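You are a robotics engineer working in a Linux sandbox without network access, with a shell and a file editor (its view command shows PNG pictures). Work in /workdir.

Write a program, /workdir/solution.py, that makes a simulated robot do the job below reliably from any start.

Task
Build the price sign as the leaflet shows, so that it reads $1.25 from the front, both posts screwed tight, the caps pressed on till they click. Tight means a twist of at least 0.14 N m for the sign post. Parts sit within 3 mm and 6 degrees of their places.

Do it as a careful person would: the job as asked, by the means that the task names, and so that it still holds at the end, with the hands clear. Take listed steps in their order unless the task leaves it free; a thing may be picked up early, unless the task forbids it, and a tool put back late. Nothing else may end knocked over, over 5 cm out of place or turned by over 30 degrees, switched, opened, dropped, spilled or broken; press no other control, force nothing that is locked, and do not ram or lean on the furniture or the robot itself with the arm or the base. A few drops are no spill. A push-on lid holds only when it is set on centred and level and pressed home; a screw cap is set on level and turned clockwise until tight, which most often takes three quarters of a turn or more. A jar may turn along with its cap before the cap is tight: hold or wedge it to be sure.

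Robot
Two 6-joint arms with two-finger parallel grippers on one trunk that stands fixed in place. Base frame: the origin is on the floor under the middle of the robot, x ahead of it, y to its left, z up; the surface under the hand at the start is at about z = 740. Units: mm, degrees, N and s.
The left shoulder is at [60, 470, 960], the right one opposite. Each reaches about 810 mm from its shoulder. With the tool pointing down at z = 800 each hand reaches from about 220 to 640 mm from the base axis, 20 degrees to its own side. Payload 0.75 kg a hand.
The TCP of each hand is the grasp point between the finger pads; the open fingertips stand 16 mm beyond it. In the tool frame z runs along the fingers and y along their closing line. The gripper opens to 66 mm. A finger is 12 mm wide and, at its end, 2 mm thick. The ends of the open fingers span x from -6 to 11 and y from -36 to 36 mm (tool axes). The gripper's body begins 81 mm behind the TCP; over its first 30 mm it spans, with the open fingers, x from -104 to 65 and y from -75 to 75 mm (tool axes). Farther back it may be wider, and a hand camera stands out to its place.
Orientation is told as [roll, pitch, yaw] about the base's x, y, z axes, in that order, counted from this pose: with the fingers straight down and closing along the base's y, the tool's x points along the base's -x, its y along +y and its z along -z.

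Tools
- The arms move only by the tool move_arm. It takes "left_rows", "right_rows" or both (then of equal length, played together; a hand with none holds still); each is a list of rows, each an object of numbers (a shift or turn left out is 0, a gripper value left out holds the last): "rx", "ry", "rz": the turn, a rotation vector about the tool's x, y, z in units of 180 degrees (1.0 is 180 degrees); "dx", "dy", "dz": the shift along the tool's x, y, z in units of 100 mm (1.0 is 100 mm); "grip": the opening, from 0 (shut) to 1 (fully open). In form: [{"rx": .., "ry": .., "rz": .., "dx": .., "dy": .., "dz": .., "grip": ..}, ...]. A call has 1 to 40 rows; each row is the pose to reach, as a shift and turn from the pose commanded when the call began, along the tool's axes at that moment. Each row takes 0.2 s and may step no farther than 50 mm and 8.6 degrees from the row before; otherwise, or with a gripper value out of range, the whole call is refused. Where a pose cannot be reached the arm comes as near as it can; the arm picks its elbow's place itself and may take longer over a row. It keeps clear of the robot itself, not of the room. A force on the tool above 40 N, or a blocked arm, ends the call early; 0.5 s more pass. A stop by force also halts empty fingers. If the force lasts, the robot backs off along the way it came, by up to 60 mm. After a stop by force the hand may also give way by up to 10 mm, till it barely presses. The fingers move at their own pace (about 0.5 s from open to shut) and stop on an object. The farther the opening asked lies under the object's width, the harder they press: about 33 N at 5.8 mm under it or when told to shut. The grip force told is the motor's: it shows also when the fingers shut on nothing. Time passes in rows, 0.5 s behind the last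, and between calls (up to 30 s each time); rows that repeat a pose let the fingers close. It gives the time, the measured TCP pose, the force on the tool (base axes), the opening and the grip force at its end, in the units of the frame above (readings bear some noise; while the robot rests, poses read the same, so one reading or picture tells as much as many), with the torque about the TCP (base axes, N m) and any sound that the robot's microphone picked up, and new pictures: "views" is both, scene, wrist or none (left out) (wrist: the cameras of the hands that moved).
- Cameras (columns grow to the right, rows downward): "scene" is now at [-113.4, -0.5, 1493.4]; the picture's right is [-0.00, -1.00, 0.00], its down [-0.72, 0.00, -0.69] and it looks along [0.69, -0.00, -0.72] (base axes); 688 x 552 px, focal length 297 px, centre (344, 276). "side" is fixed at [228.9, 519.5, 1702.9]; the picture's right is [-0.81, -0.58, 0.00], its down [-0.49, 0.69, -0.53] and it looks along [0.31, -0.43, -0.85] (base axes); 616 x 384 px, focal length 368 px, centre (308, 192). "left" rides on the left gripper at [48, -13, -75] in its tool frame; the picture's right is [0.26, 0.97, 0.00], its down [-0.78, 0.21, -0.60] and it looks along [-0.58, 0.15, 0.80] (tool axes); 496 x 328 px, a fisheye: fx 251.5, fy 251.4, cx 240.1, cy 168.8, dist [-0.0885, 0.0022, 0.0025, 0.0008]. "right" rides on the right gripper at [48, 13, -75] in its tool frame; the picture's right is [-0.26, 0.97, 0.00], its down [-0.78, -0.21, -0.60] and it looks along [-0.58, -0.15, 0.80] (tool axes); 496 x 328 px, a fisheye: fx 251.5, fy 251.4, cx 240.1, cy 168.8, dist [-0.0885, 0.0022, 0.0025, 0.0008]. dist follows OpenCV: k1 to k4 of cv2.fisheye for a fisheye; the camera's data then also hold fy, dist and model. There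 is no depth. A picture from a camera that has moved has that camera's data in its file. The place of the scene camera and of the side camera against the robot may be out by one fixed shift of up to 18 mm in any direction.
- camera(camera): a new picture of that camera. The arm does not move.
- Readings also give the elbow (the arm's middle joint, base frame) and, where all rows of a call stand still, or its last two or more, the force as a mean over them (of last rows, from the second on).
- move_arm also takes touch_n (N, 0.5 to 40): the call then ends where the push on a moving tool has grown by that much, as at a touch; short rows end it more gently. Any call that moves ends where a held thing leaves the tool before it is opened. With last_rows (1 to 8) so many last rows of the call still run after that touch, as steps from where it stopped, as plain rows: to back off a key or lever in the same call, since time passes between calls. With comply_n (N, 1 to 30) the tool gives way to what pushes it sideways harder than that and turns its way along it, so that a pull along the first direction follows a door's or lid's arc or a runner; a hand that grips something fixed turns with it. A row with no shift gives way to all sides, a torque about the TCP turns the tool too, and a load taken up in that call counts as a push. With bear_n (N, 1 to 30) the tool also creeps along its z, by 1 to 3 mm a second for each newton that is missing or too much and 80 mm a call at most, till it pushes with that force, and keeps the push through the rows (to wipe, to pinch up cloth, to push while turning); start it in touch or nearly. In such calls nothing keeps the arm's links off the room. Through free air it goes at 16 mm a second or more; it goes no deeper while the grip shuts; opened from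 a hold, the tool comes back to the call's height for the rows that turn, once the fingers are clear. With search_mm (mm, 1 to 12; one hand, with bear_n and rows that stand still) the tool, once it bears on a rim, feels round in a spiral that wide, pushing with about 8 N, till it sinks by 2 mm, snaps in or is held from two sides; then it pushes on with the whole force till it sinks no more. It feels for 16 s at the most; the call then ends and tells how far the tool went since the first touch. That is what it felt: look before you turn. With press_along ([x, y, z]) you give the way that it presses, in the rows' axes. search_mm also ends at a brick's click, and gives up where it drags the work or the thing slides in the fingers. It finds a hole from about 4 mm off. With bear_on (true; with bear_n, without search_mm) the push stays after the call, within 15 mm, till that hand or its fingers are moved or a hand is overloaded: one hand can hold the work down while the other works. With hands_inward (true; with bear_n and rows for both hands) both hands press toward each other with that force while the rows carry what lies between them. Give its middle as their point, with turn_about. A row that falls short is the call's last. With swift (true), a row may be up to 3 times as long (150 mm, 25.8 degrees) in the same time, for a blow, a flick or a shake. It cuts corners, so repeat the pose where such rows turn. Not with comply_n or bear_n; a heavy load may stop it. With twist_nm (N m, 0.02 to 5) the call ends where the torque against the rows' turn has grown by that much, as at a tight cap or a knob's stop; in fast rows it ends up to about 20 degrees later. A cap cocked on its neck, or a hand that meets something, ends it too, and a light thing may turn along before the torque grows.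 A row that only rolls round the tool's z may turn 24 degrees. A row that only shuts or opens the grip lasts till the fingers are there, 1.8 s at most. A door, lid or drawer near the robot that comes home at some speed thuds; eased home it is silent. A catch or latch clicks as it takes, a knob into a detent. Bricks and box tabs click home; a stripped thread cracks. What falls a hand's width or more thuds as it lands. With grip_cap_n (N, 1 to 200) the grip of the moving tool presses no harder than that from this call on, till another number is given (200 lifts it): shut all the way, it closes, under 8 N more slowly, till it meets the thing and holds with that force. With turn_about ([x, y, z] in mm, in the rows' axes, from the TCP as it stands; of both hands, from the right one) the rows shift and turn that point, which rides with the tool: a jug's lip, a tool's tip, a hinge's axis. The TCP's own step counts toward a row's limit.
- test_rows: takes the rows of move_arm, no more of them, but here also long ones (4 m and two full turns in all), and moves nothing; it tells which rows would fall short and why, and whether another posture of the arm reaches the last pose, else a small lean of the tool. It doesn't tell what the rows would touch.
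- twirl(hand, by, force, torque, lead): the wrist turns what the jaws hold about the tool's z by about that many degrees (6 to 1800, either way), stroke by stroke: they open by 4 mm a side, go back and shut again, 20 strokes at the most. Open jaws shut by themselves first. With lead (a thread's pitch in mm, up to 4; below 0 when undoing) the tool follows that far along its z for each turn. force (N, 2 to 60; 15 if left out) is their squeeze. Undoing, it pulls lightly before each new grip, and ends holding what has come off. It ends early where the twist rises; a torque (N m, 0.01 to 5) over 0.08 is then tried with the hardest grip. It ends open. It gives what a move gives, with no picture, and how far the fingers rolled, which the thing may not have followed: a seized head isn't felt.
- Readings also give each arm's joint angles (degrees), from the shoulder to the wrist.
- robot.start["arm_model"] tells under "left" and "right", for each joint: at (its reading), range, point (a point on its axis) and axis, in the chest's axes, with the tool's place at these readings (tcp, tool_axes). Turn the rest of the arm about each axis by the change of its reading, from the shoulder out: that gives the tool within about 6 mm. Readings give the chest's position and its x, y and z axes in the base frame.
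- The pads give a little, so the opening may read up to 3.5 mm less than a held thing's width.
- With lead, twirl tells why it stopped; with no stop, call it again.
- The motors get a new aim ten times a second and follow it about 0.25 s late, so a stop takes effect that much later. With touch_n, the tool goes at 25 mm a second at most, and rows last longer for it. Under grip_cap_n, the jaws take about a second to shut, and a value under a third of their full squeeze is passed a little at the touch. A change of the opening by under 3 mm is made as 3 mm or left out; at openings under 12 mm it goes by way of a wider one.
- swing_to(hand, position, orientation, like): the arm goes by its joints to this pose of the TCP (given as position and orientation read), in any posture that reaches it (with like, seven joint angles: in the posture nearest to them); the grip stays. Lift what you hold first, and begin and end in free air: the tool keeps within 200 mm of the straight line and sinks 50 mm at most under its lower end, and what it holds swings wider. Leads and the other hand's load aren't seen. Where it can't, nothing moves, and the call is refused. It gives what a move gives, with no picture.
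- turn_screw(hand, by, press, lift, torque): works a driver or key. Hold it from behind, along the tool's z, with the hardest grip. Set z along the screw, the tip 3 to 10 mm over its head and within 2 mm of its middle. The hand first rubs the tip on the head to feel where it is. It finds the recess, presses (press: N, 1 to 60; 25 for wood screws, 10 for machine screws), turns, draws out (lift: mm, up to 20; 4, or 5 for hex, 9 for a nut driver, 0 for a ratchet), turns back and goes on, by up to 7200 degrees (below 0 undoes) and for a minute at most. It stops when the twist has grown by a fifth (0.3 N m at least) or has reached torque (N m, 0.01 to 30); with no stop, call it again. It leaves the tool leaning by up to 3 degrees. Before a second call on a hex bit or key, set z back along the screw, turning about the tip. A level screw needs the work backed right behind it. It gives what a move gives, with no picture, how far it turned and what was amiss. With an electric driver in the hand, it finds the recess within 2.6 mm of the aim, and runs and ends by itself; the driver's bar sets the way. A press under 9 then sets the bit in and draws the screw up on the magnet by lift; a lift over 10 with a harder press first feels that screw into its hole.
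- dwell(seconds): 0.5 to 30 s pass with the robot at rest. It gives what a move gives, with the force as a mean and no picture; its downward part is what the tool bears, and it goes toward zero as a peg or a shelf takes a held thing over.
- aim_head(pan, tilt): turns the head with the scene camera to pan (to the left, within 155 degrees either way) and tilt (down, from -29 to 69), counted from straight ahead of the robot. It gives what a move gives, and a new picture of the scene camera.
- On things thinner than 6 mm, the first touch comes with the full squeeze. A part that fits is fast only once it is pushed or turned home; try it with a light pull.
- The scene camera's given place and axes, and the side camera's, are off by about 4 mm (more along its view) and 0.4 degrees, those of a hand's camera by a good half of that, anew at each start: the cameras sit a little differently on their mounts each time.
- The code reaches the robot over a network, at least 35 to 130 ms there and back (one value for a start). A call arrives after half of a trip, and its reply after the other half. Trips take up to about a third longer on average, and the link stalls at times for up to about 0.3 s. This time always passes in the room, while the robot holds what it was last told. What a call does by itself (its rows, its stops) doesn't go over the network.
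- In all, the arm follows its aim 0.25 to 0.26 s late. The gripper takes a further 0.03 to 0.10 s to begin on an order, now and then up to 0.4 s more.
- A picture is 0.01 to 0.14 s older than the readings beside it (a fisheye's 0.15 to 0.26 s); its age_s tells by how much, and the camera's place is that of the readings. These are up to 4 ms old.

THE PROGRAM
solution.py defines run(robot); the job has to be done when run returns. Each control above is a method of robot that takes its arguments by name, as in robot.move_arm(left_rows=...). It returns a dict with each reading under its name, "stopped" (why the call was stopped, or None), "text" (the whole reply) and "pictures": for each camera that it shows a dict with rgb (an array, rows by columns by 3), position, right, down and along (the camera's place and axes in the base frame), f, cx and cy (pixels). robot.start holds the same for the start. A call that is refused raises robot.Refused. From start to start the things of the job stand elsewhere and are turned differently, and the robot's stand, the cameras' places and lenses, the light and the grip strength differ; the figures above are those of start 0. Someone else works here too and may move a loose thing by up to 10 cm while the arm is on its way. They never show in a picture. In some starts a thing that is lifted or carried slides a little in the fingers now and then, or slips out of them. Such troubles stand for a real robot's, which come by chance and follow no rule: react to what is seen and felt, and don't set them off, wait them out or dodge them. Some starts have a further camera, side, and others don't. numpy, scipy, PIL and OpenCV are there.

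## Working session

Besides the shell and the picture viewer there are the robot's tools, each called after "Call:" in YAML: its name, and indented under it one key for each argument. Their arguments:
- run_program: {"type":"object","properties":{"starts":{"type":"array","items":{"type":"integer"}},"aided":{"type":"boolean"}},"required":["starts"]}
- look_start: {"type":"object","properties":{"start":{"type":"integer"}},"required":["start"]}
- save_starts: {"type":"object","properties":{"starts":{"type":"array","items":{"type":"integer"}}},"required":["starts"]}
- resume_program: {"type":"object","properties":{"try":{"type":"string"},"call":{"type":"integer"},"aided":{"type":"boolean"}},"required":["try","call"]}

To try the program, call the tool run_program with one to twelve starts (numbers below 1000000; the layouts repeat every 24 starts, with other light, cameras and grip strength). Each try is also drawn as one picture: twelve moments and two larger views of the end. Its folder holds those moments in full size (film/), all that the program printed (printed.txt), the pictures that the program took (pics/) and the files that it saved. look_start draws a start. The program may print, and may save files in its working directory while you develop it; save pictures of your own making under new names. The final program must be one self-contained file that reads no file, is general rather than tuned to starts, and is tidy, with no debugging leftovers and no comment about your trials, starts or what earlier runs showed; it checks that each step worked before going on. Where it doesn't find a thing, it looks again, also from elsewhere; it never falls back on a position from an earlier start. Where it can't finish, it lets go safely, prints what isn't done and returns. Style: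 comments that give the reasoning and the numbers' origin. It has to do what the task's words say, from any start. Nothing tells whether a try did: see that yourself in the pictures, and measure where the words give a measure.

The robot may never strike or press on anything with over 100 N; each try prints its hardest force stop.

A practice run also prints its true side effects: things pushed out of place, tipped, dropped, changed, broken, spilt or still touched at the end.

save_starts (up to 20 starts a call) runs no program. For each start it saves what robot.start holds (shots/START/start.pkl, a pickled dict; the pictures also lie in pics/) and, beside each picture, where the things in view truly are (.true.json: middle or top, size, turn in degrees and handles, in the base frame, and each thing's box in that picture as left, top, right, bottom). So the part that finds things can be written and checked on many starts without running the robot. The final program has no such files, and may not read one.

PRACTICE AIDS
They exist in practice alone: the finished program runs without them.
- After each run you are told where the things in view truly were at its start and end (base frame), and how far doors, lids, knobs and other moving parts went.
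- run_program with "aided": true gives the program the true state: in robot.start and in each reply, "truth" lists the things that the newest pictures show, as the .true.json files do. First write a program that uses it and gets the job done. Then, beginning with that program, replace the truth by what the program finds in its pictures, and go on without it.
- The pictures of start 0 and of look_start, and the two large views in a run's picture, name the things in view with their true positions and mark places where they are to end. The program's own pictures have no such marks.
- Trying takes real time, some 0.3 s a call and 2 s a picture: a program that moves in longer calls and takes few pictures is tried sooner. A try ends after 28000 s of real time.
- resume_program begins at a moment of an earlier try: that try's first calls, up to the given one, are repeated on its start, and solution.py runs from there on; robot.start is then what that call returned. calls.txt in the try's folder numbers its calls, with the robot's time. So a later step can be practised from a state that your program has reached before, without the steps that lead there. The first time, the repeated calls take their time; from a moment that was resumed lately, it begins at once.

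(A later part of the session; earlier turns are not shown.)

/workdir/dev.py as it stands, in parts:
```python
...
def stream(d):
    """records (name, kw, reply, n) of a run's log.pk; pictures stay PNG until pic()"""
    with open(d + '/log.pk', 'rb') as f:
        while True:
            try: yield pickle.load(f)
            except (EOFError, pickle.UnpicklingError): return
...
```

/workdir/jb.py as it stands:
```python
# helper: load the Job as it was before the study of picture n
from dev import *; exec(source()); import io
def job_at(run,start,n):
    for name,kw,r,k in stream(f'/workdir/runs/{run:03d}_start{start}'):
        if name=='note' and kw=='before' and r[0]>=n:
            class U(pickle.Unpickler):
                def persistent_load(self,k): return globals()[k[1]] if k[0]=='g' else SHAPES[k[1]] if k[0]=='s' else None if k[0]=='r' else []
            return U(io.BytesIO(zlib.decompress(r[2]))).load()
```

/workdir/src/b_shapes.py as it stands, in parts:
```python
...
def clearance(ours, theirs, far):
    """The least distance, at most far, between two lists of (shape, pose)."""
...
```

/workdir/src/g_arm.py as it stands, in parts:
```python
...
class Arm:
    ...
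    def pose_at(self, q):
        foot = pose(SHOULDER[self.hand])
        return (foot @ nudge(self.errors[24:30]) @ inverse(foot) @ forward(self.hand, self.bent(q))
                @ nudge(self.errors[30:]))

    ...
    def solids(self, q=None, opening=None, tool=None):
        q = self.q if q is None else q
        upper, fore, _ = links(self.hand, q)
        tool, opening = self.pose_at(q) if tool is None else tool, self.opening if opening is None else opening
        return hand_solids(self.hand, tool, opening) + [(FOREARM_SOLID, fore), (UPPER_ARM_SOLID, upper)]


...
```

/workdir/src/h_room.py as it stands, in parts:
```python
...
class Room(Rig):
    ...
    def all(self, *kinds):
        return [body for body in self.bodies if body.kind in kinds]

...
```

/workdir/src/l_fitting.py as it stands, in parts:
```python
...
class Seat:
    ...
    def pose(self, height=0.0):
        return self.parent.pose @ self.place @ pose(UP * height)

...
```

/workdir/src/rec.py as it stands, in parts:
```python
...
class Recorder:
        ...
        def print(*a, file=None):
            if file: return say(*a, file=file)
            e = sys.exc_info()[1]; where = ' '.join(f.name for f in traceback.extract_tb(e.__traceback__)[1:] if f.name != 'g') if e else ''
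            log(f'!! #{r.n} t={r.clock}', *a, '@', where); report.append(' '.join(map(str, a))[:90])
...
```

View /workdir/runs/022_start90/film.png

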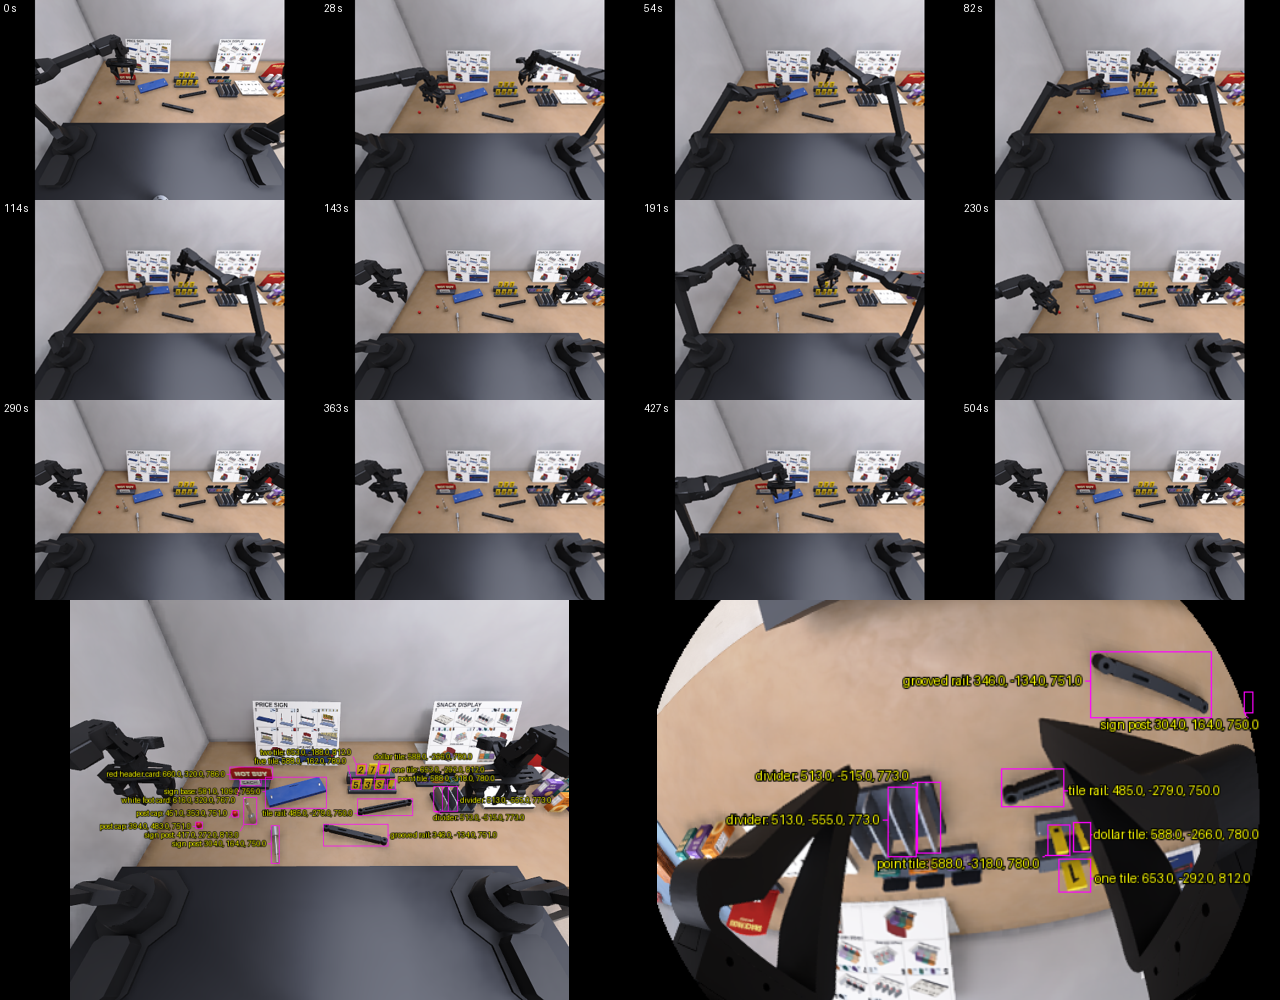

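```bash
cd /workdir && cat > t90.py <<'E'
from jb import *
np.set_printoptions(precision=1,suppress=True,linewidth=200)
J=job_at(22,90,68); a=J.left
post=min(J.all('post'),key=lambda p:p.place[1,3]); print(post.pose[:3,3])
for name,kw,r,k in stream('/workdir/runs/022_start90'):
    if name=='note' or k<24: continue
    if k>82: break
    if name!='move_arm': continue
    q=np.delete(r['left_joint angles'],2)
    s=a.solids(q,r['left_grip_width'])
    print(k,r['clock'],len(kw.get('left_rows',[])),q,a.pose_at(q)[:3,3],[round(clearance([x],[(post.shape,post.pose)],99)) for x in s],r['left_contact_force'],r['left_grip_width'])
E
OMP_NUM_THREADS=1 python t90.py; ls runs/022_start90/film
```

```text
[410.3 184.1 740. ]
25 48.5 11 [ 47.6  48.5  67.1 -38.2  65.6 102.1] [522.8 146.  820.7] [99, 33, 18, 82, 81, 99] [0.4, -1.6, 3.2] 66.0
28 51.7 5 [ 45.7  50.6  67.2 -38.7  62.5 102.2] [535.4 156.7 799.8] [99, 48, 17, 81, 63, 99] [-1.0, 0.1, 2.0] 32.0
31 54.3 2 [ 45.7  50.9  67.2 -38.6  62.6 102.2] [534.4 157.6 796.7] [99, 47, 16, 80, 61, 99] [-8.7, 9.2, 2.0] 32.0
32 56.1 6 [ 44.2  53.6  65.7 -38.9  60.8 102. ] [546.  164.9 777.7] [99, 45, 17, 82, 49, 99] [-8.0, 7.4, 4.0] 32.0
33 57.2 2 [ 44.2  53.7  65.7 -39.2  60.8 102.3] [546.4 165.4 777.3] [94, 56, 17, 82, 49, 99] [-8.5, 7.3, 4.8] 7.2
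34 58.8 5 [ 42.   56.1  61.5 -39.6  58.2  95.7] [574.1 166.7 774.4] [99, 66, 31, 87, 39, 99] [-15.7, 12.7, -1.0] 7.2
35 60.0 3 [ 41.3  57.5  58.7 -39.1  58.6  92.9] [583.5 166.9 773.9] [99, 68, 37, 89, 39, 99] [-20.4, 16.5, 0.2] 7.2
36 61.1 3 [ 40.6  58.6  56.4 -38.6  58.3  90. ] [592.9 166.4 773.9] [99, 70, 47, 91, 40, 99] [-19.1, 17.4, 2.0] 7.2
37 62.8 5 [ 39.   61.8  49.8 -37.3  58.   83.1] [616.3 164.7 774.3] [99, 81, 65, 93, 39, 99] [-21.0, 17.4, 3.1] 4.8
38 64.0 3 [ 38.9  62.   49.4 -37.3  57.9  82.9] [618.  164.6 774.4] [99, 82, 66, 94, 39, 99] [-13.3, 14.0, -6.2] 4.8
39 64.7 1 [ 38.9  62.   49.4 -37.2  57.9  82.9] [617.8 164.5 774.2] [99, 82, 66, 94, 39, 99] [-8.1, 6.7, -1.4] 4.8
40 65.9 2 [ 38.9  62.   49.3 -37.5  57.9  83. ] [618.7 164.6 775.3] [99, 82, 66, 94, 39, 99] [-6.0, 4.8, -0.1] 31.6
41 68.0 8 [ 42.6  52.2  57.6 -37.3  61.1  85.3] [583.3 147.  831.6] [99, 63, 55, 94, 78, 99] [12.6, -10.5, -4.8] 31.6
42 69.2 2 [ 42.6  52.1  57.6 -37.   61.3  85.1] [582.5 147.  832.1] [99, 57, 55, 93, 79, 99] [9.3, -9.0, -4.7] 65.6
45 75.3 8 [ 33.8  48.2  61.4 -11.3  51.9  35.8] [593.4 160.8 826.5] [99, 99, 93, 83, 99, 99] [14.0, -10.2, -4.5] 65.6
48 78.5 5 [ 33.2  52.5  58.3 -11.   51.   35.3] [602.3 161.2 799.7] [99, 99, 91, 83, 77, 99] [-10.3, 6.0, 2.4] 31.6
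51 81.8 6 [ 33.   56.7  54.7 -11.3  50.2  35.3] [610.8 158.8 776.6] [99, 99, 93, 83, 66, 99] [-11.2, 6.9, 2.1] 31.6
52 82.8 2 [ 32.9  57.   54.5 -11.3  51.   35.2] [609.3 161.5 773.7] [99, 99, 92, 82, 66, 99] [10.6, -6.9, 0.3] 31.6
53 83.7 2 [ 32.9  56.9  54.7 -11.   50.5  35.1] [609.5 160.1 774. ] [99, 99, 92, 82, 66, 99] [15.5, -11.5, -4.9] 31.6
54 84.9 2 [ 32.8  56.8  54.8 -10.8  50.5  34.9] [609.6 160.8 774.3] [99, 99, 92, 83, 66, 99] [7.7, -4.6, -0.5] 7.2
55 86.5 5 [31.4 62.9 42.7 -7.8 55.1 26.8] [634.3 155.8 773.6] [99, 99, 99, 99, 65, 99] [-25.8, 16.7, 1.0] 7.2
56 87.4 2 [31.2 63.1 42.4 -7.9 54.5 26.7] [637.8 156.5 773.8] [99, 99, 99, 99, 65, 99] [-18.7, 12.3, -0.5] 7.2
57 88.2 1 [31.2 63.  42.7 -7.9 54.3 26.7] [637.4 156.6 773.3] [99, 99, 99, 99, 65, 99] [0.7, 0.2, -0.7] 7.2
58 89.3 2 [31.3 63.  42.7 -7.9 54.4 26.7] [636.6 155.8 773.2] [99, 99, 99, 99, 65, 99] [6.6, -3.4, -1.4] 31.2
59 91.5 8 [32.1 50.9 53.6 -8.1 55.9 27.6] [613.5 160.8 839.2] [99, 99, 99, 99, 99, 99] [14.2, -9.3, -4.1] 31.2
60 92.7 2 [32.1 50.9 53.7 -8.  55.9 27.6] [612.9 160.8 838.5] [99, 99, 99, 99, 99, 99] [15.3, -9.2, -3.2] 66.0
63 107.3 10 [ 45.3  54.5  63.3 -55.6  54.5  98.5] [590.9 139.5 811.1] [99, 55, 35, 92, 47, 99] [1.7, -1.7, 2.8] 66.0
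66 110.4 5 [ 43.3  58.   59.7 -55.6  52.7  97.2] [609.5 146.9 793.8] [99, 71, 48, 92, 37, 99] [-6.9, 5.8, 3.3] 32.0
69 113.8 6 [ 41.5  62.1  54.7 -55.2  52.   95. ] [627.7 154.2 777.2] [99, 84, 62, 92, 23, 99] [-9.4, 8.3, 3.8] 32.0
70 114.9 2 [ 41.5  62.4  54.3 -55.1  52.2  94.8] [628.  154.2 776.1] [99, 84, 63, 92, 24, 99] [-11.6, 10.2, 4.6] 7.2
71 116.5 5 [ 43.5  59.5  60.5 -55.8  55.4 101.9] [599.6 159.8 774.9] [99, 68, 39, 90, 29, 99] [16.1, -14.8, -9.1] 7.2
72 117.5 2 [ 44.   58.6  62.5 -56.1  56.  104.2] [591.7 162.2 774.6] [99, 66, 33, 88, 31, 99] [15.5, -14.8, -8.6] 7.2
73 119.0 5 [ 44.7  55.5  69.3 -58.   55.8 109.3] [574.  173.2 774.8] [86, 52, 24, 73, 30, 99] [14.0, -17.1, -8.5] 7.2
74 120.8 6 [ 45.   52.3  76.  -58.8  55.7 113.9] [555.6 188.7 774.9] [68, 40, 16, 56, 31, 99] [12.6, -17.8, -8.1] 7.2
75 122.6 6 [ 45.2  49.4  82.3 -59.7  56.  118.9] [537.5 206.7 775.3] [51, 33, 10, 37, 32, 99] [11.4, -17.6, -2.9] 7.2
76 123.7 3 [ 45.3  49.2  82.7 -59.4  56.5 119.2] [534.8 208.7 775.4] [50, 32, 10, 35, 32, 99] [7.5, -15.0, -0.9] 7.2
77 124.5 1 [ 45.3  49.2  82.7 -59.4  56.5 119.2] [534.8 208.7 775.4] [50, 32, 10, 35, 32, 99] [1.5, 0.0, 0.9] 7.2
78 125.6 2 [ 45.3  49.2  82.7 -59.4  56.6 119.1] [534.7 209.  775.6] [59, 32, 10, 34, 32, 99] [0.2, 1.4, -1.2] 31.2
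79 127.8 8 [ 51.4  42.5  85.4 -54.9  62.9 118.1] [492.  179.2 822.1] [58, 3, -13, 41, 80, 99] [7.0, -8.3, -6.3] 31.2
80 129.0 2 [ 51.4  42.4  85.4 -54.5  63.3 117.5] [490.9 180.4 822.6] [73, -5, -12, 39, 79, 99] [1.1, -1.3, -5.4] 66.0
00_0s.png
01_28s.png
02_54s.png
03_82s.png
04_114s.png
05_143s.png
06_191s.png
07_230s.png
08_290s.png
09_363s.png
10_427s.png
11_504s.png
```

```bash
cd /workdir && wc -l src/*.py && ls runs | tail -15
```

```text
   168 src/a_geom.py
   176 src/b_shapes.py
   191 src/c_view.py
    58 src/d_hand.py
    87 src/e_parts.py
    77 src/explib.py
   146 src/f_belief.py
   236 src/g_arm.py
   226 src/h_room.py
   353 src/i_finding.py
   313 src/j_handling.py
   209 src/k_site.py
   204 src/l_fitting.py
   273 src/m_build.py
    98 src/n_job.py
   144 src/rec.py
  2959 total
021_start81
021_start82
021_start83
022_start84
022_start85
022_start86
022_start87
022_start88
022_start89
022_start90
022_start91
022_start92
022_start93
022_start94
022_start95
```

```bash
cd /workdir && cat src/h_room.py src/j_handling.py
```

```text
# ---------------------------------------------------------------------------
# The room: what is in the way, free paths, and looking.
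# ---------------------------------------------------------------------------

# The robot's own deck, the wall on the left at its nearest, and the leaflets that lean back behind the kit.
FIXTURES = [(Shape().block((-400, 185), (-700, 700), (600, 835), 60), pose()),
            (Shape().block((-400, 1100), (648, 800), (600, 1600), 200), pose()),
            (Shape().solid([(x, y, z) for x, z in ((748, TABLE), (1000, TABLE), (880, 1015), (1000, 1015))
                            for y in (-280, 400)], 60), pose())]
NEIGHBOUR_KIT = Shape().block((270, 1000), (-330, 330), (0, 150), 60)  # in the tile rack's frame
POST_SURROUND = Shape().pillar(0, 0, 40, 0, POST_TOP + 10)
REST = {hand: joints(hand, pose((265, -ROLL_SIGN[hand] * 430, 1040), tool_axes())) for hand in HANDS}


class Room(Rig):
    def __init__(self, robot):
        super().__init__(robot)
        self.bodies = []

    def add(self, kind, place, sigma, parent=None):
        self.bodies.append(self.belief.add(Body(kind, place, parent), sigma))
        return self.bodies[-1]

    def all(self, *kinds):
        return [body for body in self.bodies if body.kind in kinds]

    def obstacles(self, arm, skip=(), wary=False, other_arm=True):
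        """What the arm must not touch. Wary, it gives the standing posts, which tip easily, a wide berth."""
        found = FIXTURES + [(NEIGHBOUR_KIT, rack.pose) for rack in self.all("rack")]
        for body in self.bodies:
            if body not in skip and not body.rides_on(arm) and (other_arm or not body.rides_on(self.other(arm))):
                loose_post = wary and body.kind == "post" and body.parent is None
                found.append((POST_SURROUND if loose_post else body.shape, body.pose))
        return found + self.other(arm).solids() if other_arm else found

    def room(self, arm, q, obstacles, far, opening=None):
        """The clearance of the arm, and of what it holds, in a posture."""
        solids = arm.solids(q, opening)
        if arm.held is not None:
            solids.append((arm.held.shape, arm.pose_at(q) @ arm.held.place))
        return clearance(solids, obstacles, min(far, above_table(solids)))

    def free(self, arm, path, obstacles, margin, ends):
        """Whether a path of postures keeps the margin; over its ends it may be as tight as they are."""
        tools = [forward(arm.hand, q) for q in path]
        travel = np.cumsum([length((B - A)[:2, 3]) + 2 * length(gap(A, B)[3:]) for A, B in zip(tools[:1] + tools, tools)])
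        needed = np.minimum(margin, np.minimum(ends[0] + 0.1 * travel, ends[1] + 0.1 * (travel[-1] - travel)) - 2)
        order = sorted(range(len(path)), key=lambda i: i % 4)
        return all(self.room(arm, path[i], obstacles, margin) >= needed[i] for i in order)

    def route(self, arm, goal, wary):
        """Postures from here to the goal, by way of postures that lift the hand as little as will do."""
        obstacles, margin = self.obstacles(arm, wary=wary), 35 if wary else 14
        ends = [self.room(arm, q, obstacles, margin) for q in (arm.q, goal)]
        if wary and min(ends) < 0:
            obstacles = self.obstacles(arm)
            ends = [self.room(arm, q, obstacles, margin) for q in (arm.q, goal)]
        # The hand is wide, so it may have to roll before it sets out or after it has arrived.
        detours = (lambda a, b: [], lambda a, b: [np.r_[a[:5], b[5]]], lambda a, b: [np.r_[b[:5], a[5]]])
        for (back, lifts), detour in itertools.product(((0, (40, 80, 130)), (0, (40,)), (50, (40, 80))), detours):
            up, down = ladder(arm.hand, arm.q, back, lifts), ladder(arm.hand, goal, 0, lifts)
            for i, j in sorted(itertools.product(range(len(up)), range(len(down))), key=sum):
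                path = joint_line(up[:i + 1] + detour(up[i], down[j]) + down[j::-1])
                if self.free(arm, path, obstacles, margin, ends):
                    return path[1:]
        return None

    def travel(self, arm, goal, opening=None, onward=0.0):
        """Goes to a posture or a true tool pose by a free path. The other arm gives way, also for
        the stretch that the tool is to go onward from there."""
        q = arm.aim(goal) if np.ndim(goal) == 2 else goal
        if reserve(q) < -6:
            raise Stuck("a pose is out of the %s arm's reach" % arm.hand)
        self.make_room(arm, [q, joints(arm.hand, forward(arm.hand, q) @ pose((0, 0, onward)))])
        path = self.route(arm, q, True)
        if path is None:
            self.withdraw(self.other(arm))
            path = self.route(arm, q, True) or self.route(arm, q, False)
        if path is None:
            raise Stuck("no free path for the %s arm" % arm.hand)
        stopped = self.follow(arm, path, 150 if arm.held else 200, opening)
        if stopped:
            raise Stuck("the %s arm was stopped: %s" % (arm.hand, stopped))

    def make_room(self, arm, postures):
        other = self.other(arm)
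        if any(clearance(arm.solids(q, FULL_OPENING), other.solids(), 40) < 40 for q in postures if q is not None):
            self.withdraw(other)

    def withdraw(self, arm):
        if np.abs(arm.q - REST[arm.hand]).max() < 5:
            return
        path = self.route(arm, REST[arm.hand], True) or self.route(arm, REST[arm.hand], False)
        if path is None or self.follow(arm, path, 200):
            raise Stuck("the %s arm could not withdraw" % arm.hand)

    def picture(self, arm):
        view = View(self.robot.camera(camera=arm.hand)["pictures"][arm.hand])
        mask_fingers(view, arm.camera.place, arm.opening)
        return view

    def riders(self, body):
        return [other for other in self.bodies if other is not body and other.rides_on(body)]

    def whole(self, body):
        """The shape of a body with all that stands in it. These parts are square to it, or turned about."""
        shape = Shape()
        for part in [body] + self.riders(body):
            shape.join(part.shape, gap(body.pose, part.pose)[:3])
        return shape

    def hiders(self, camera, body, whole=False):
        found = [(other.shape, other.pose) for other in self.bodies
                 if not (other is body or other.missing or whole and other.rides_on(body))]
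        for arm in self.arms.values():
            if arm is not camera.parent:
                found += [solid for solid in arm.solids() if solid[0] is not LENS_SOLID]
        return found + FIXTURES[:1]

    def slack(self, body):
        """How far a body may have been displaced unnoticed, as a covariance."""
        if isinstance(body.parent, Arm):  # flat pads let it slide and turn in their plane
            return spread_about(inverse(body.place), sigmas((3, 0.5, 3), (1, 6, 1)) * flushness(body))
        if body.parent is None:
            return on_table(body, 6.0, 3.0)
        return np.diag((sigmas((1.5, 1.0, 2.0), 2.0) if body.play is None else body.play) ** 2)

    def widened(self, match, view, camera, body, hiders, **options):
        """In place of a poor match, a clearly better one that has the body displaced."""
        if match.share < 0.68:
            wider = self.belief.match(view, camera, body, hiders, self.slack(body), **options)
            if wider and wider.share > max(0.7, match.share + 0.15) and len(wider.outline.pixels) > 30:
                return wider
        return match

    def study(self, view, camera):
        """Fits all that a picture shows. Gives the matches."""
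        back, matches = inverse(camera.pose), {}
        near = [body for body in self.bodies if not body.missing and length((back @ body.pose)[:3, 3]) < NEAR]
        # Large, clear things first: once they have placed the camera, small ones are not mistaken.
        near.sort(key=lambda body: FITTING_ORDER.index(body.kind))
        # One straight edge is easily taken for the next, so things with parts in them are first placed as a whole.
        holders = [body for body in near if body.parent is None and self.riders(body)]
        for body in holders:
            hiders, options = self.hiders(camera, body, True), dict(shape=self.whole(body), trueness=0.7)
            match = self.belief.match(view, camera, body, hiders, **options)
            if match and len(match.outline.pixels) > 70:
                matches[body] = match = self.widened(match, view, camera, body, hiders, **options)
                if match.share > 0.6:
                    self.belief.accept(match, camera, body)
        for first_round in (True, False):
            for body in list(near):
                hiders = self.hiders(camera, body)
                match = self.belief.match(view, camera, body, hiders)
                if match is None:
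                    if not first_round or matches:
                        near.remove(body)
                    continue
                if first_round and (match.share < 0.7 or match.reach > 10 and len(match.outline.pixels) < 70):
                    continue
                if body not in holders:
                    match = self.widened(match, view, camera, body, hiders)
                if match.share >= (SEEN if match.reach <= 10 else 0.6):
                    self.belief.accept(match, camera, body)
                matches.setdefault(body, match)
                near.remove(body)
        return matches

    def calibrate_camera(self, arm):
        """The open fingers show how the camera sits on the hand."""
        view = View(self.robot.camera(camera=arm.hand)["pictures"][arm.hand])
        fingers = Shape()
        fingers.edges = np.vstack([FINGER_OUTLINE[side].edges + np.eye(14)[1] * side * arm.opening / 2
                                   for side in (-1, 1)])
        hand = self.belief.add(Body("fingers", pose(), arm), np.zeros(6))
        match = self.belief.match(view, arm.camera, hand, [], shape=fingers)
        if match and match.share > SEEN:
            self.belief.accept(match, arm.camera, hand)


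NEAR = 480.0  # farther things are too small in a picture to be measured
SEEN = 0.45  # the share of a thing's outline that has to be found; clutter gives up to about 0.35


def flushness(body):
    """A card lies flush with the pads, so it is better known out of their plane than a thick part is."""
    return np.where(sigmas((0, 1, 0), (1, 0, 1)) * body.kind.endswith("card"), 0.25, 1.0)


def on_table(body, shift, angle):
    """The covariance of a thing that may have slid and turned on the table by so many mm and degrees."""
    upright = body.place[2, 2] > 0.9
    tilt, angle = 0.05 if upright else 2.0, 0.0 if upright and body.kind in ROUND else angle
    return spread_about(pose(R=body.place[:3, :3].T), sigmas((shift, shift, 0.1 if upright else 1.0), (tilt, tilt, angle)))


FITTING_ORDER = ["base", "rack", "stand", "header card", "tile rail", "grooved rail", "foot card", "tile",
                 "point tile", "cap", "post"]


def above_table(solids):
    return min(np.min(shape.skin @ T[2, :3]) + T[2, 3] for shape, T in solids) - TABLE


def ladder(hand, q, back, lifts):
    """Ever higher postures: the tool goes back along its fingers, then straight up, drawn in as far as the arm's
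    reach requires; from there on the whole arm swings up."""
    T, rungs = forward(hand, q) @ pose((0, 0, -back)), [q]
    inward = unit((SHOULDER[hand] - T[:3, 3] + T[:3, 2] * WRIST_TO_TCP) * (1, 1, 0))
    for by in (0, *lifts) if back else lifts:
        lifted = (joints(hand, shifted(T, by * (UP + share * inward))) for share in (0, 0.25, 0.5))
        rungs += [p for p in lifted if reserve(p) >= min(0, reserve(q)) and np.abs(p - q).max() < 100][:1]
    while len(rungs) < 7 and rungs[-1][1] - 8 > LOWEST[1]:
        rungs.append(rungs[-1] - (0, 8, 0, 0, 0, 0))
    return rungs


def joint_line(corners):
    path = [corners[0]]
    for a, b in zip(corners, corners[1:]):
        span = np.abs(b - a) @ (9, 9, 7, 2.5, 3.5, 1.8)  # about how many mm the hand's far points move
        if span > 1e-6:
            path += list(np.linspace(a, b, int(span / 22) + 2)[1:])
    return path if len(path) > 1 else path * 2


# ---------------------------------------------------------------------------
# Handling: choosing a grip that serves at both ends of a move, taking, and setting down.
# ---------------------------------------------------------------------------

PAD_MIDDLE, FINGERTIP = 3.0, 17.0  # x of the pads' middle and z of their ends, in the tool's frame
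COMPASS = range(0, 360, 30)


class Grip:
    """The tool's pose in a part's frame: point lies between the pads, depth mm from the TCP toward the tips."""

    def __init__(self, point, yaw, pitch, depth, width, gape, cost, lean=0.0):
        self.point, self.yaw, self.pitch, self.width, self.cost = np.array(point, float), yaw, pitch, width, cost
        self.opening = width + gape
        self.place = pose(point, tool_axes(yaw, pitch)) @ pose((-PAD_MIDDLE, 0, -depth))
        # Leaning is for the approach alone; the shutting fingers set the part square again.
        self.approach = pose(point, tool_axes(yaw, pitch) @ rot_x(lean)) @ pose((-PAD_MIDDLE, 0, -depth))


def rail_grips():
    """Near its ends the hand may also lean about the rail, which reaches some 40 mm farther."""
    return [Grip((x, 0, 11 + abs(lean) / 4.5), yaw, pitch, depth, 21, 20 - abs(lean) / 3,
                 abs(x) / 30 + abs(pitch) / 25 + (pitch < 0) + depth / 3 + abs(lean) / 4, lean)
            for x in (0, -20, 20, -50, 50, -80, 80) for yaw in (0, 180)
            for pitch in (0, 15, 30, 45, 58, -15, -30, -45) for depth in (9, 12)
            for lean in ((0, -7, 7, -13, 13) if abs(x) == 80 and depth == 9 else (0,))]


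def tile_grips(width):
    """By the edges from the front: only a tool that points forward reaches the rack's back row."""
    return [Grip((0, 0, 66), 90, pitch, 10.5, width, 11, abs(pitch - 44) / 6) for pitch in range(26, 57, 6)]


def card_grips(height, xs, pitches):
    """By the faces. The stand is at the end of the arm's reach, but a leaning hand pries at the card in its slot."""
    return [Grip((x, 0, height), yaw, pitch, 8, 4, 18, abs(x) / 30 + abs(pitch) / 30 + abs(lean), lean)
            for x in xs for yaw in (0, 180) for pitch in pitches for lean in (0, -2, 2, -3.5, 3.5, -5, 5, -7, 7)]


GRIPS = {
    # Upright, the post's axis is the wrist's, so that a roll of the wrist screws it in.
    "post": [Grip((2, 0, 93) @ rot_z(-yaw) * (-1, -1, 1), yaw, 0, 0, 12.6, 26, 0) for yaw in COMPASS]
    + [Grip((0, 0, 78), yaw, pitch, 4, 12.6, 26, 1 + abs(pitch) / 30 + (pitch < 0))
       for yaw in COMPASS for pitch in (25, 45, 60, 75, -45, -60, -75)],
    "cap": [Grip((0, 0, 7), yaw, pitch, depth, 20, 20, pitch / 15 + depth / 3)
            for yaw in COMPASS for pitch in (0, 15, 30, 45) for depth in (12, 14)],
    "tile rail": rail_grips(),
    "grooved rail": rail_grips(),
    "tile": tile_grips(36),
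    "point tile": tile_grips(20),
    "header card": card_grips(71, (0, -25, 25), range(-45, 46, 15)),
    "foot card": card_grips(43, (0,), (0,)),
}


class Errand:
    """Where a part is to go: poses that are equally good, the height of the straight way down to them,
    the hands that may bring it, and the grips that suit."""

    def __init__(self, places, rise, hands=HANDS, suits=lambda grip: True, play=8.0):
        self.places, self.rise, self.hands, self.suits, self.play = places, rise, hands, suits, play


def spun(kind, place):
    """The poses in which a part looks the same."""
    turns = COMPASS if kind in ROUND else (0, 180) if kind.endswith("rail") else (0,)
    return [place @ pose(R=rot_z(angle)) for angle in turns]


def stands(part):
    """Whether it can stand on the table by itself, as tiles and cards cannot."""
    return not part.kind.endswith(("tile", "card"))


def stand_off(shape, grip):
    """How far back along its fingers the tool must be to have them 20 mm clear of the part."""
    points = carry(inverse(grip.place), shape.skin)
    return FINGERTIP + 20 - min(points[np.abs(points[:, 0]) < 25, 2].min(), 0)


def state_of(place):
    return np.array([*place[:2, 3], yaw_of(place)])


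def footprint(body):
    """Points of a thing's outline on the table."""
    return carry(body.pose, body.shape.skin)[:, :2]


class Handling(Finding):
    def ease(self, arm, tools, obstacles, opening, part):
        """How comfortable these tool poses are (larger is better), or None if one is not possible.
        A part that cannot be set down in a better place may use up the margins, at a price."""
        least_reserve, least_room = (0, 1.0) if stands(part) else (-5, -1.5)
        postures = []
        for T in tools:
            postures.append(arm.aim(T, 1))
            if reserve(postures[-1]) < least_reserve or np.abs(postures[-1] - postures[0]).max() > 70:
                return None
        room, spare = 16.0, min(20, *map(reserve, postures))
        for q, T in zip(postures, tools):
            solids = arm.solids(q, opening, T)
            if above_table(solids[:2]) < 1.2 or above_table(solids[2:]) < 10:
                return None
            # The fingers' place is known best, so they may come closest.
            room = min(room, clearance(solids[2:], obstacles, room + 4) - 4, clearance(solids[:2], obstacles, room))
            if room < least_room:
                return None
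        return room / 5 + spare / 6 + 3 * min(room - 1, 0) + min(spare, 0) - 3 * (room < 1 or spare < 0)

    def ease_of_taking(self, arm, part, place, grip):
        tool = place @ grip.approach
        tools = [tool, tool @ pose((0, 0, -stand_off(part.shape, grip))), shifted(tool, 25 * UP)]
        return self.ease(arm, tools, self.obstacles(arm, [part], other_arm=False), grip.opening, part)

    def easiest_place(self, arm, part, grip, errand):
        obstacles, best = self.obstacles(arm, [part], other_arm=False), (None, None)
        for place in errand.places:
            tool = place @ grip.place
            tools = [tool, shifted(tool, errand.rise * UP), tool @ pose((0, 0, -stand_off(part.shape, grip) + 15))]
            ease = self.ease(arm, tools, obstacles, grip.width + errand.play, part)
            if ease is not None:
                # Of equally easy poses the one that leaves the wrist near the middle of its range.
                ease -= abs(arm.aim(tool, 1)[5]) / 200 if part.kind in ROUND else 0
                best = max(best, (ease, place), key=lambda pair: -99 if pair[0] is None else pair[0])
        return best

    def takings(self, part, place, errand, most):
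        """The best few (score, arm, grip) with which the part can be taken from a place."""
        found = []
        for grip in sorted(filter(errand.suits, GRIPS[part.kind]), key=lambda grip: grip.cost):
            if len(found) >= most and grip.cost > 6.6 - sorted(score for score, _, _ in found)[-most]:
                break  # no ease can make up for this cost
            for hand in errand.hands:
                ease = self.ease_of_taking(self.arms[hand], part, place, grip)
                if ease is not None:
                    roll = self.arms[hand].aim(place @ grip.approach, 1)[5]
                    found.append((ease - grip.cost - abs(roll) / 150, self.arms[hand], grip))
        return sorted(found, key=lambda item: -item[0])

    def choose(self, part, errand, takings, tries=4):
        """The (arm, grip, place) that is best over both ends, or None."""
        found = []
        for score, arm, grip in takings:
            ease, place = self.easiest_place(arm, part, grip, errand)
            if ease is not None:
                found.append((score + ease, arm, grip, place))
                if len(found) >= tries:
                    break
        return max(found, key=lambda item: item[0])[1:] if found else None

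    def spots(self, part, keep_clear, toward):
        """Free places on the table, those nearest to a point first."""
        others = [footprint(body) for body in self.bodies if body is not part and body.parent is None]
        taken = cKDTree(np.vstack(others + [keep_clear]))
        yaws = (0,) if part.kind in ROUND else range(-90, 90, 15)
        grid = itertools.product(range(240, 580, 20), range(-360, 620, 20), yaws)
        outline, berth = part.shape.skin[part.shape.skin[:, 2] == 0][::3], 55 if part.kind in ROUND else 28
        for x, y, yaw in sorted(grid, key=lambda spot: length(spot[:2] - np.array(toward))):
            points = carry(standing(x, y, yaw), outline)[:, :2]
            if points[:, 0].min() > 215 and points[:, 1].min() > -400 and taken.query(points)[0].min() > berth:
                yield standing(x, y, yaw)

    def relocate(self, part, keep_clear, toward, then=None):
        """Sets a part down near a point, if possible where it can be taken for the errand that follows."""
        takings, fallback = self.ways_to_take(part, Errand([], 0), 12)[:30], None
        for spot in itertools.islice(self.spots(part, keep_clear, toward), 150):
            step = self.choose(part, Errand(spun(part.kind, spot), 30, play=20), takings, 2)
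            fallback = fallback or step
            if step and (then is None or self.choose(part, then, self.takings(part, spot, then, 2), 1)):
                break
        else:
            step = fallback
        if step is None:
            raise Stuck("the %s cannot be moved from where it is" % part.kind)
        arm, grip, place = step
        self.take(arm, part, grip)
        self.set_down(arm, grip, place)

    def ways_to_take(self, part, errand, most):
        if part.missing:
            raise Stuck("the %s is not found" % part.kind)
        if isinstance(part.parent, Arm):
            arm = part.parent
            return [(0.0, arm, arm.hold)] if arm.hand in errand.hands and errand.suits(arm.hold) else []
        return self.takings(part, part.pose, errand, most)

    def plan(self, part, errand):
        return self.choose(part, errand, self.ways_to_take(part, errand, 4))

    def fetch(self, part, errand, keep_clear, toward):
        """Takes a part in a grip that suits the errand, if need be after setting it down within reach."""
        for _ in range(3):
            step = self.plan(part, errand)
            if step:
                self.take(step[0], part, step[1])
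                return step
            if not stands(part):
                break
            self.relocate(part, keep_clear, toward, errand)
        raise Stuck("no grip on the %s suits" % part.kind)

    def steer(self, arm, goal, shift, angle, tries=2):
        """Small moves until the tool is within so many mm and degrees of a pose. Tells whether it was so at once."""
        for done in range(tries):
            miss = gap(arm.pose, goal)
            if length(miss[:3]) < shift and length(miss[3:]) < angle:
                return done == 0
            self.slide(arm, goal, 40)
        return False

    def confirm(self, part, *arms):
        if self.look(*arms).get(part, 0.0) < SEEN:
            # The next look is to search more widely.
            self.belief.loosen(part, self.slack(part))
            part.checked = False
            raise Stuck("the %s is not where it was" % part.kind)

    def approach(self, arm, goal, distances, opening=None):
        """Travels to the first of these distances from which goal(distance) can be reached, and gives it."""
        for distance in distances:
            if reserve(arm.aim(goal(distance))) > -3:
                break
        self.travel(arm, goal(distance), opening, distance)
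        return distance

    def close_in(self, arm, part, grip):
        """Brings the open fingers round a part, looking twice on the way."""
        away = stand_off(part.shape, grip)

        def goal(back=0.0):
            return part.pose @ grip.approach @ pose((0, 0, -back))

        self.approach(arm, goal, (away + 15, away, away - 10), FULL_OPENING)
        self.confirm(part, arm)
        self.slide(arm, goal(away - 12), 70, grip.opening)
        self.confirm(part, arm)
        self.steer(arm, goal(away - 12), 2.0, 2.0)
        if self.slide(arm, goal(), 50):
            raise Stuck("the fingers ran into something at the %s" % part.kind)
        self.steer(arm, goal(), 1.2, 1.2)

    def clasp(self, arm, grip, what):
        self.grip(arm, 0)
        if not grip.width - 3.5 < arm.opening < grip.width + 2:
            shut = arm.opening
            self.grip(arm, grip.opening)
            raise Stuck("the fingers shut to %.1f mm on the %s" % (shut, what))

    def take(self, arm, part, grip):
        if arm.held is not part:
            self.close_in(arm, part, grip)
            self.clasp(arm, grip, part.kind)
            self.belief.attach(part, arm)
            arm.held, arm.hold = part, grip
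            self.square_up(arm, grip)
            self.lift(arm)
        self.check_hold(arm)

    def lift(self, arm):
        """Lifts the held part straight up, till it is clear of what it stood in or hung on."""
        part, obstacles = arm.held, self.obstacles(arm, other_arm=False)
        clear = (h for h in range(25, 140, 10) if clearance([(part.shape, shifted(part.pose, h * UP))], obstacles, 4) >= 4)
        height = next(clear, 25)
        for share in (1.0, 0.75, 0.55):
            path = self.line(arm, shifted(arm.pose, share * height * UP))
            if path:
                return self.follow(arm, path, 50, free=False)

    def square_up(self, arm, grip):
        """The pads have centred the part and turned its faces to theirs."""
        part = arm.held
        seat = part.place @ grip.place
        ideal = pose((seat[0, 3], 0, seat[2, 3]), rot_y(turn_of(seat[:3, :3])[1])) @ inverse(grip.place)
        self.belief.put(part, arm, ideal, np.zeros(6))
        self.belief.loosen(part, spread_about(grip.place, sigmas((1.2, 0.4, 1.2), (0.7, 2.0, 0.7)) * flushness(part)))

    def holds(self, arm):
        return arm.held is not None and arm.opening > max(arm.hold.width - 4, 0.8)

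    def check_hold(self, arm, *eyes, jolted=True):
        if not self.holds(arm):
            raise Stuck("the %s has slipped out" % arm.held.kind)
        self.belief.loosen(arm.held, self.slack(arm.held) / (9 if jolted else 60))
        self.confirm(arm.held, arm, *eyes)

    def tool_for(self, arm, place):
        """The tool's pose that brings the held part to a place."""
        return place @ inverse(arm.held.place)

    def let_go(self, arm, opening):
        part, arm.held = arm.held, None
        self.grip(arm, opening)
        self.belief.attach(part, None, sigmas(1.0, 1.0))

    def back_off(self, arm, by):
        for share in (1.0, 0.7, 0.4):
            path = self.line(arm, arm.pose @ pose((0, 0, -by * share)))
            if path:
                return self.follow(arm, path, 80)

    def set_down(self, arm, grip, place):
        part = arm.held
        self.travel(arm, self.tool_for(arm, shifted(place, 25 * UP)))
        self.check_hold(arm)
        self.slide(arm, self.tool_for(arm, shifted(place, 5 * UP)), 50)
        self.slide(arm, self.tool_for(arm, shifted(place, -1.5 * UP)), 25, free=False)
        self.let_go(arm, grip.opening)
        self.lay(part, standing(*state_of(part.pose)), 3.5, 1.5)
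        self.back_off(arm, stand_off(part.shape, grip))
        self.confirm(part, arm)
```

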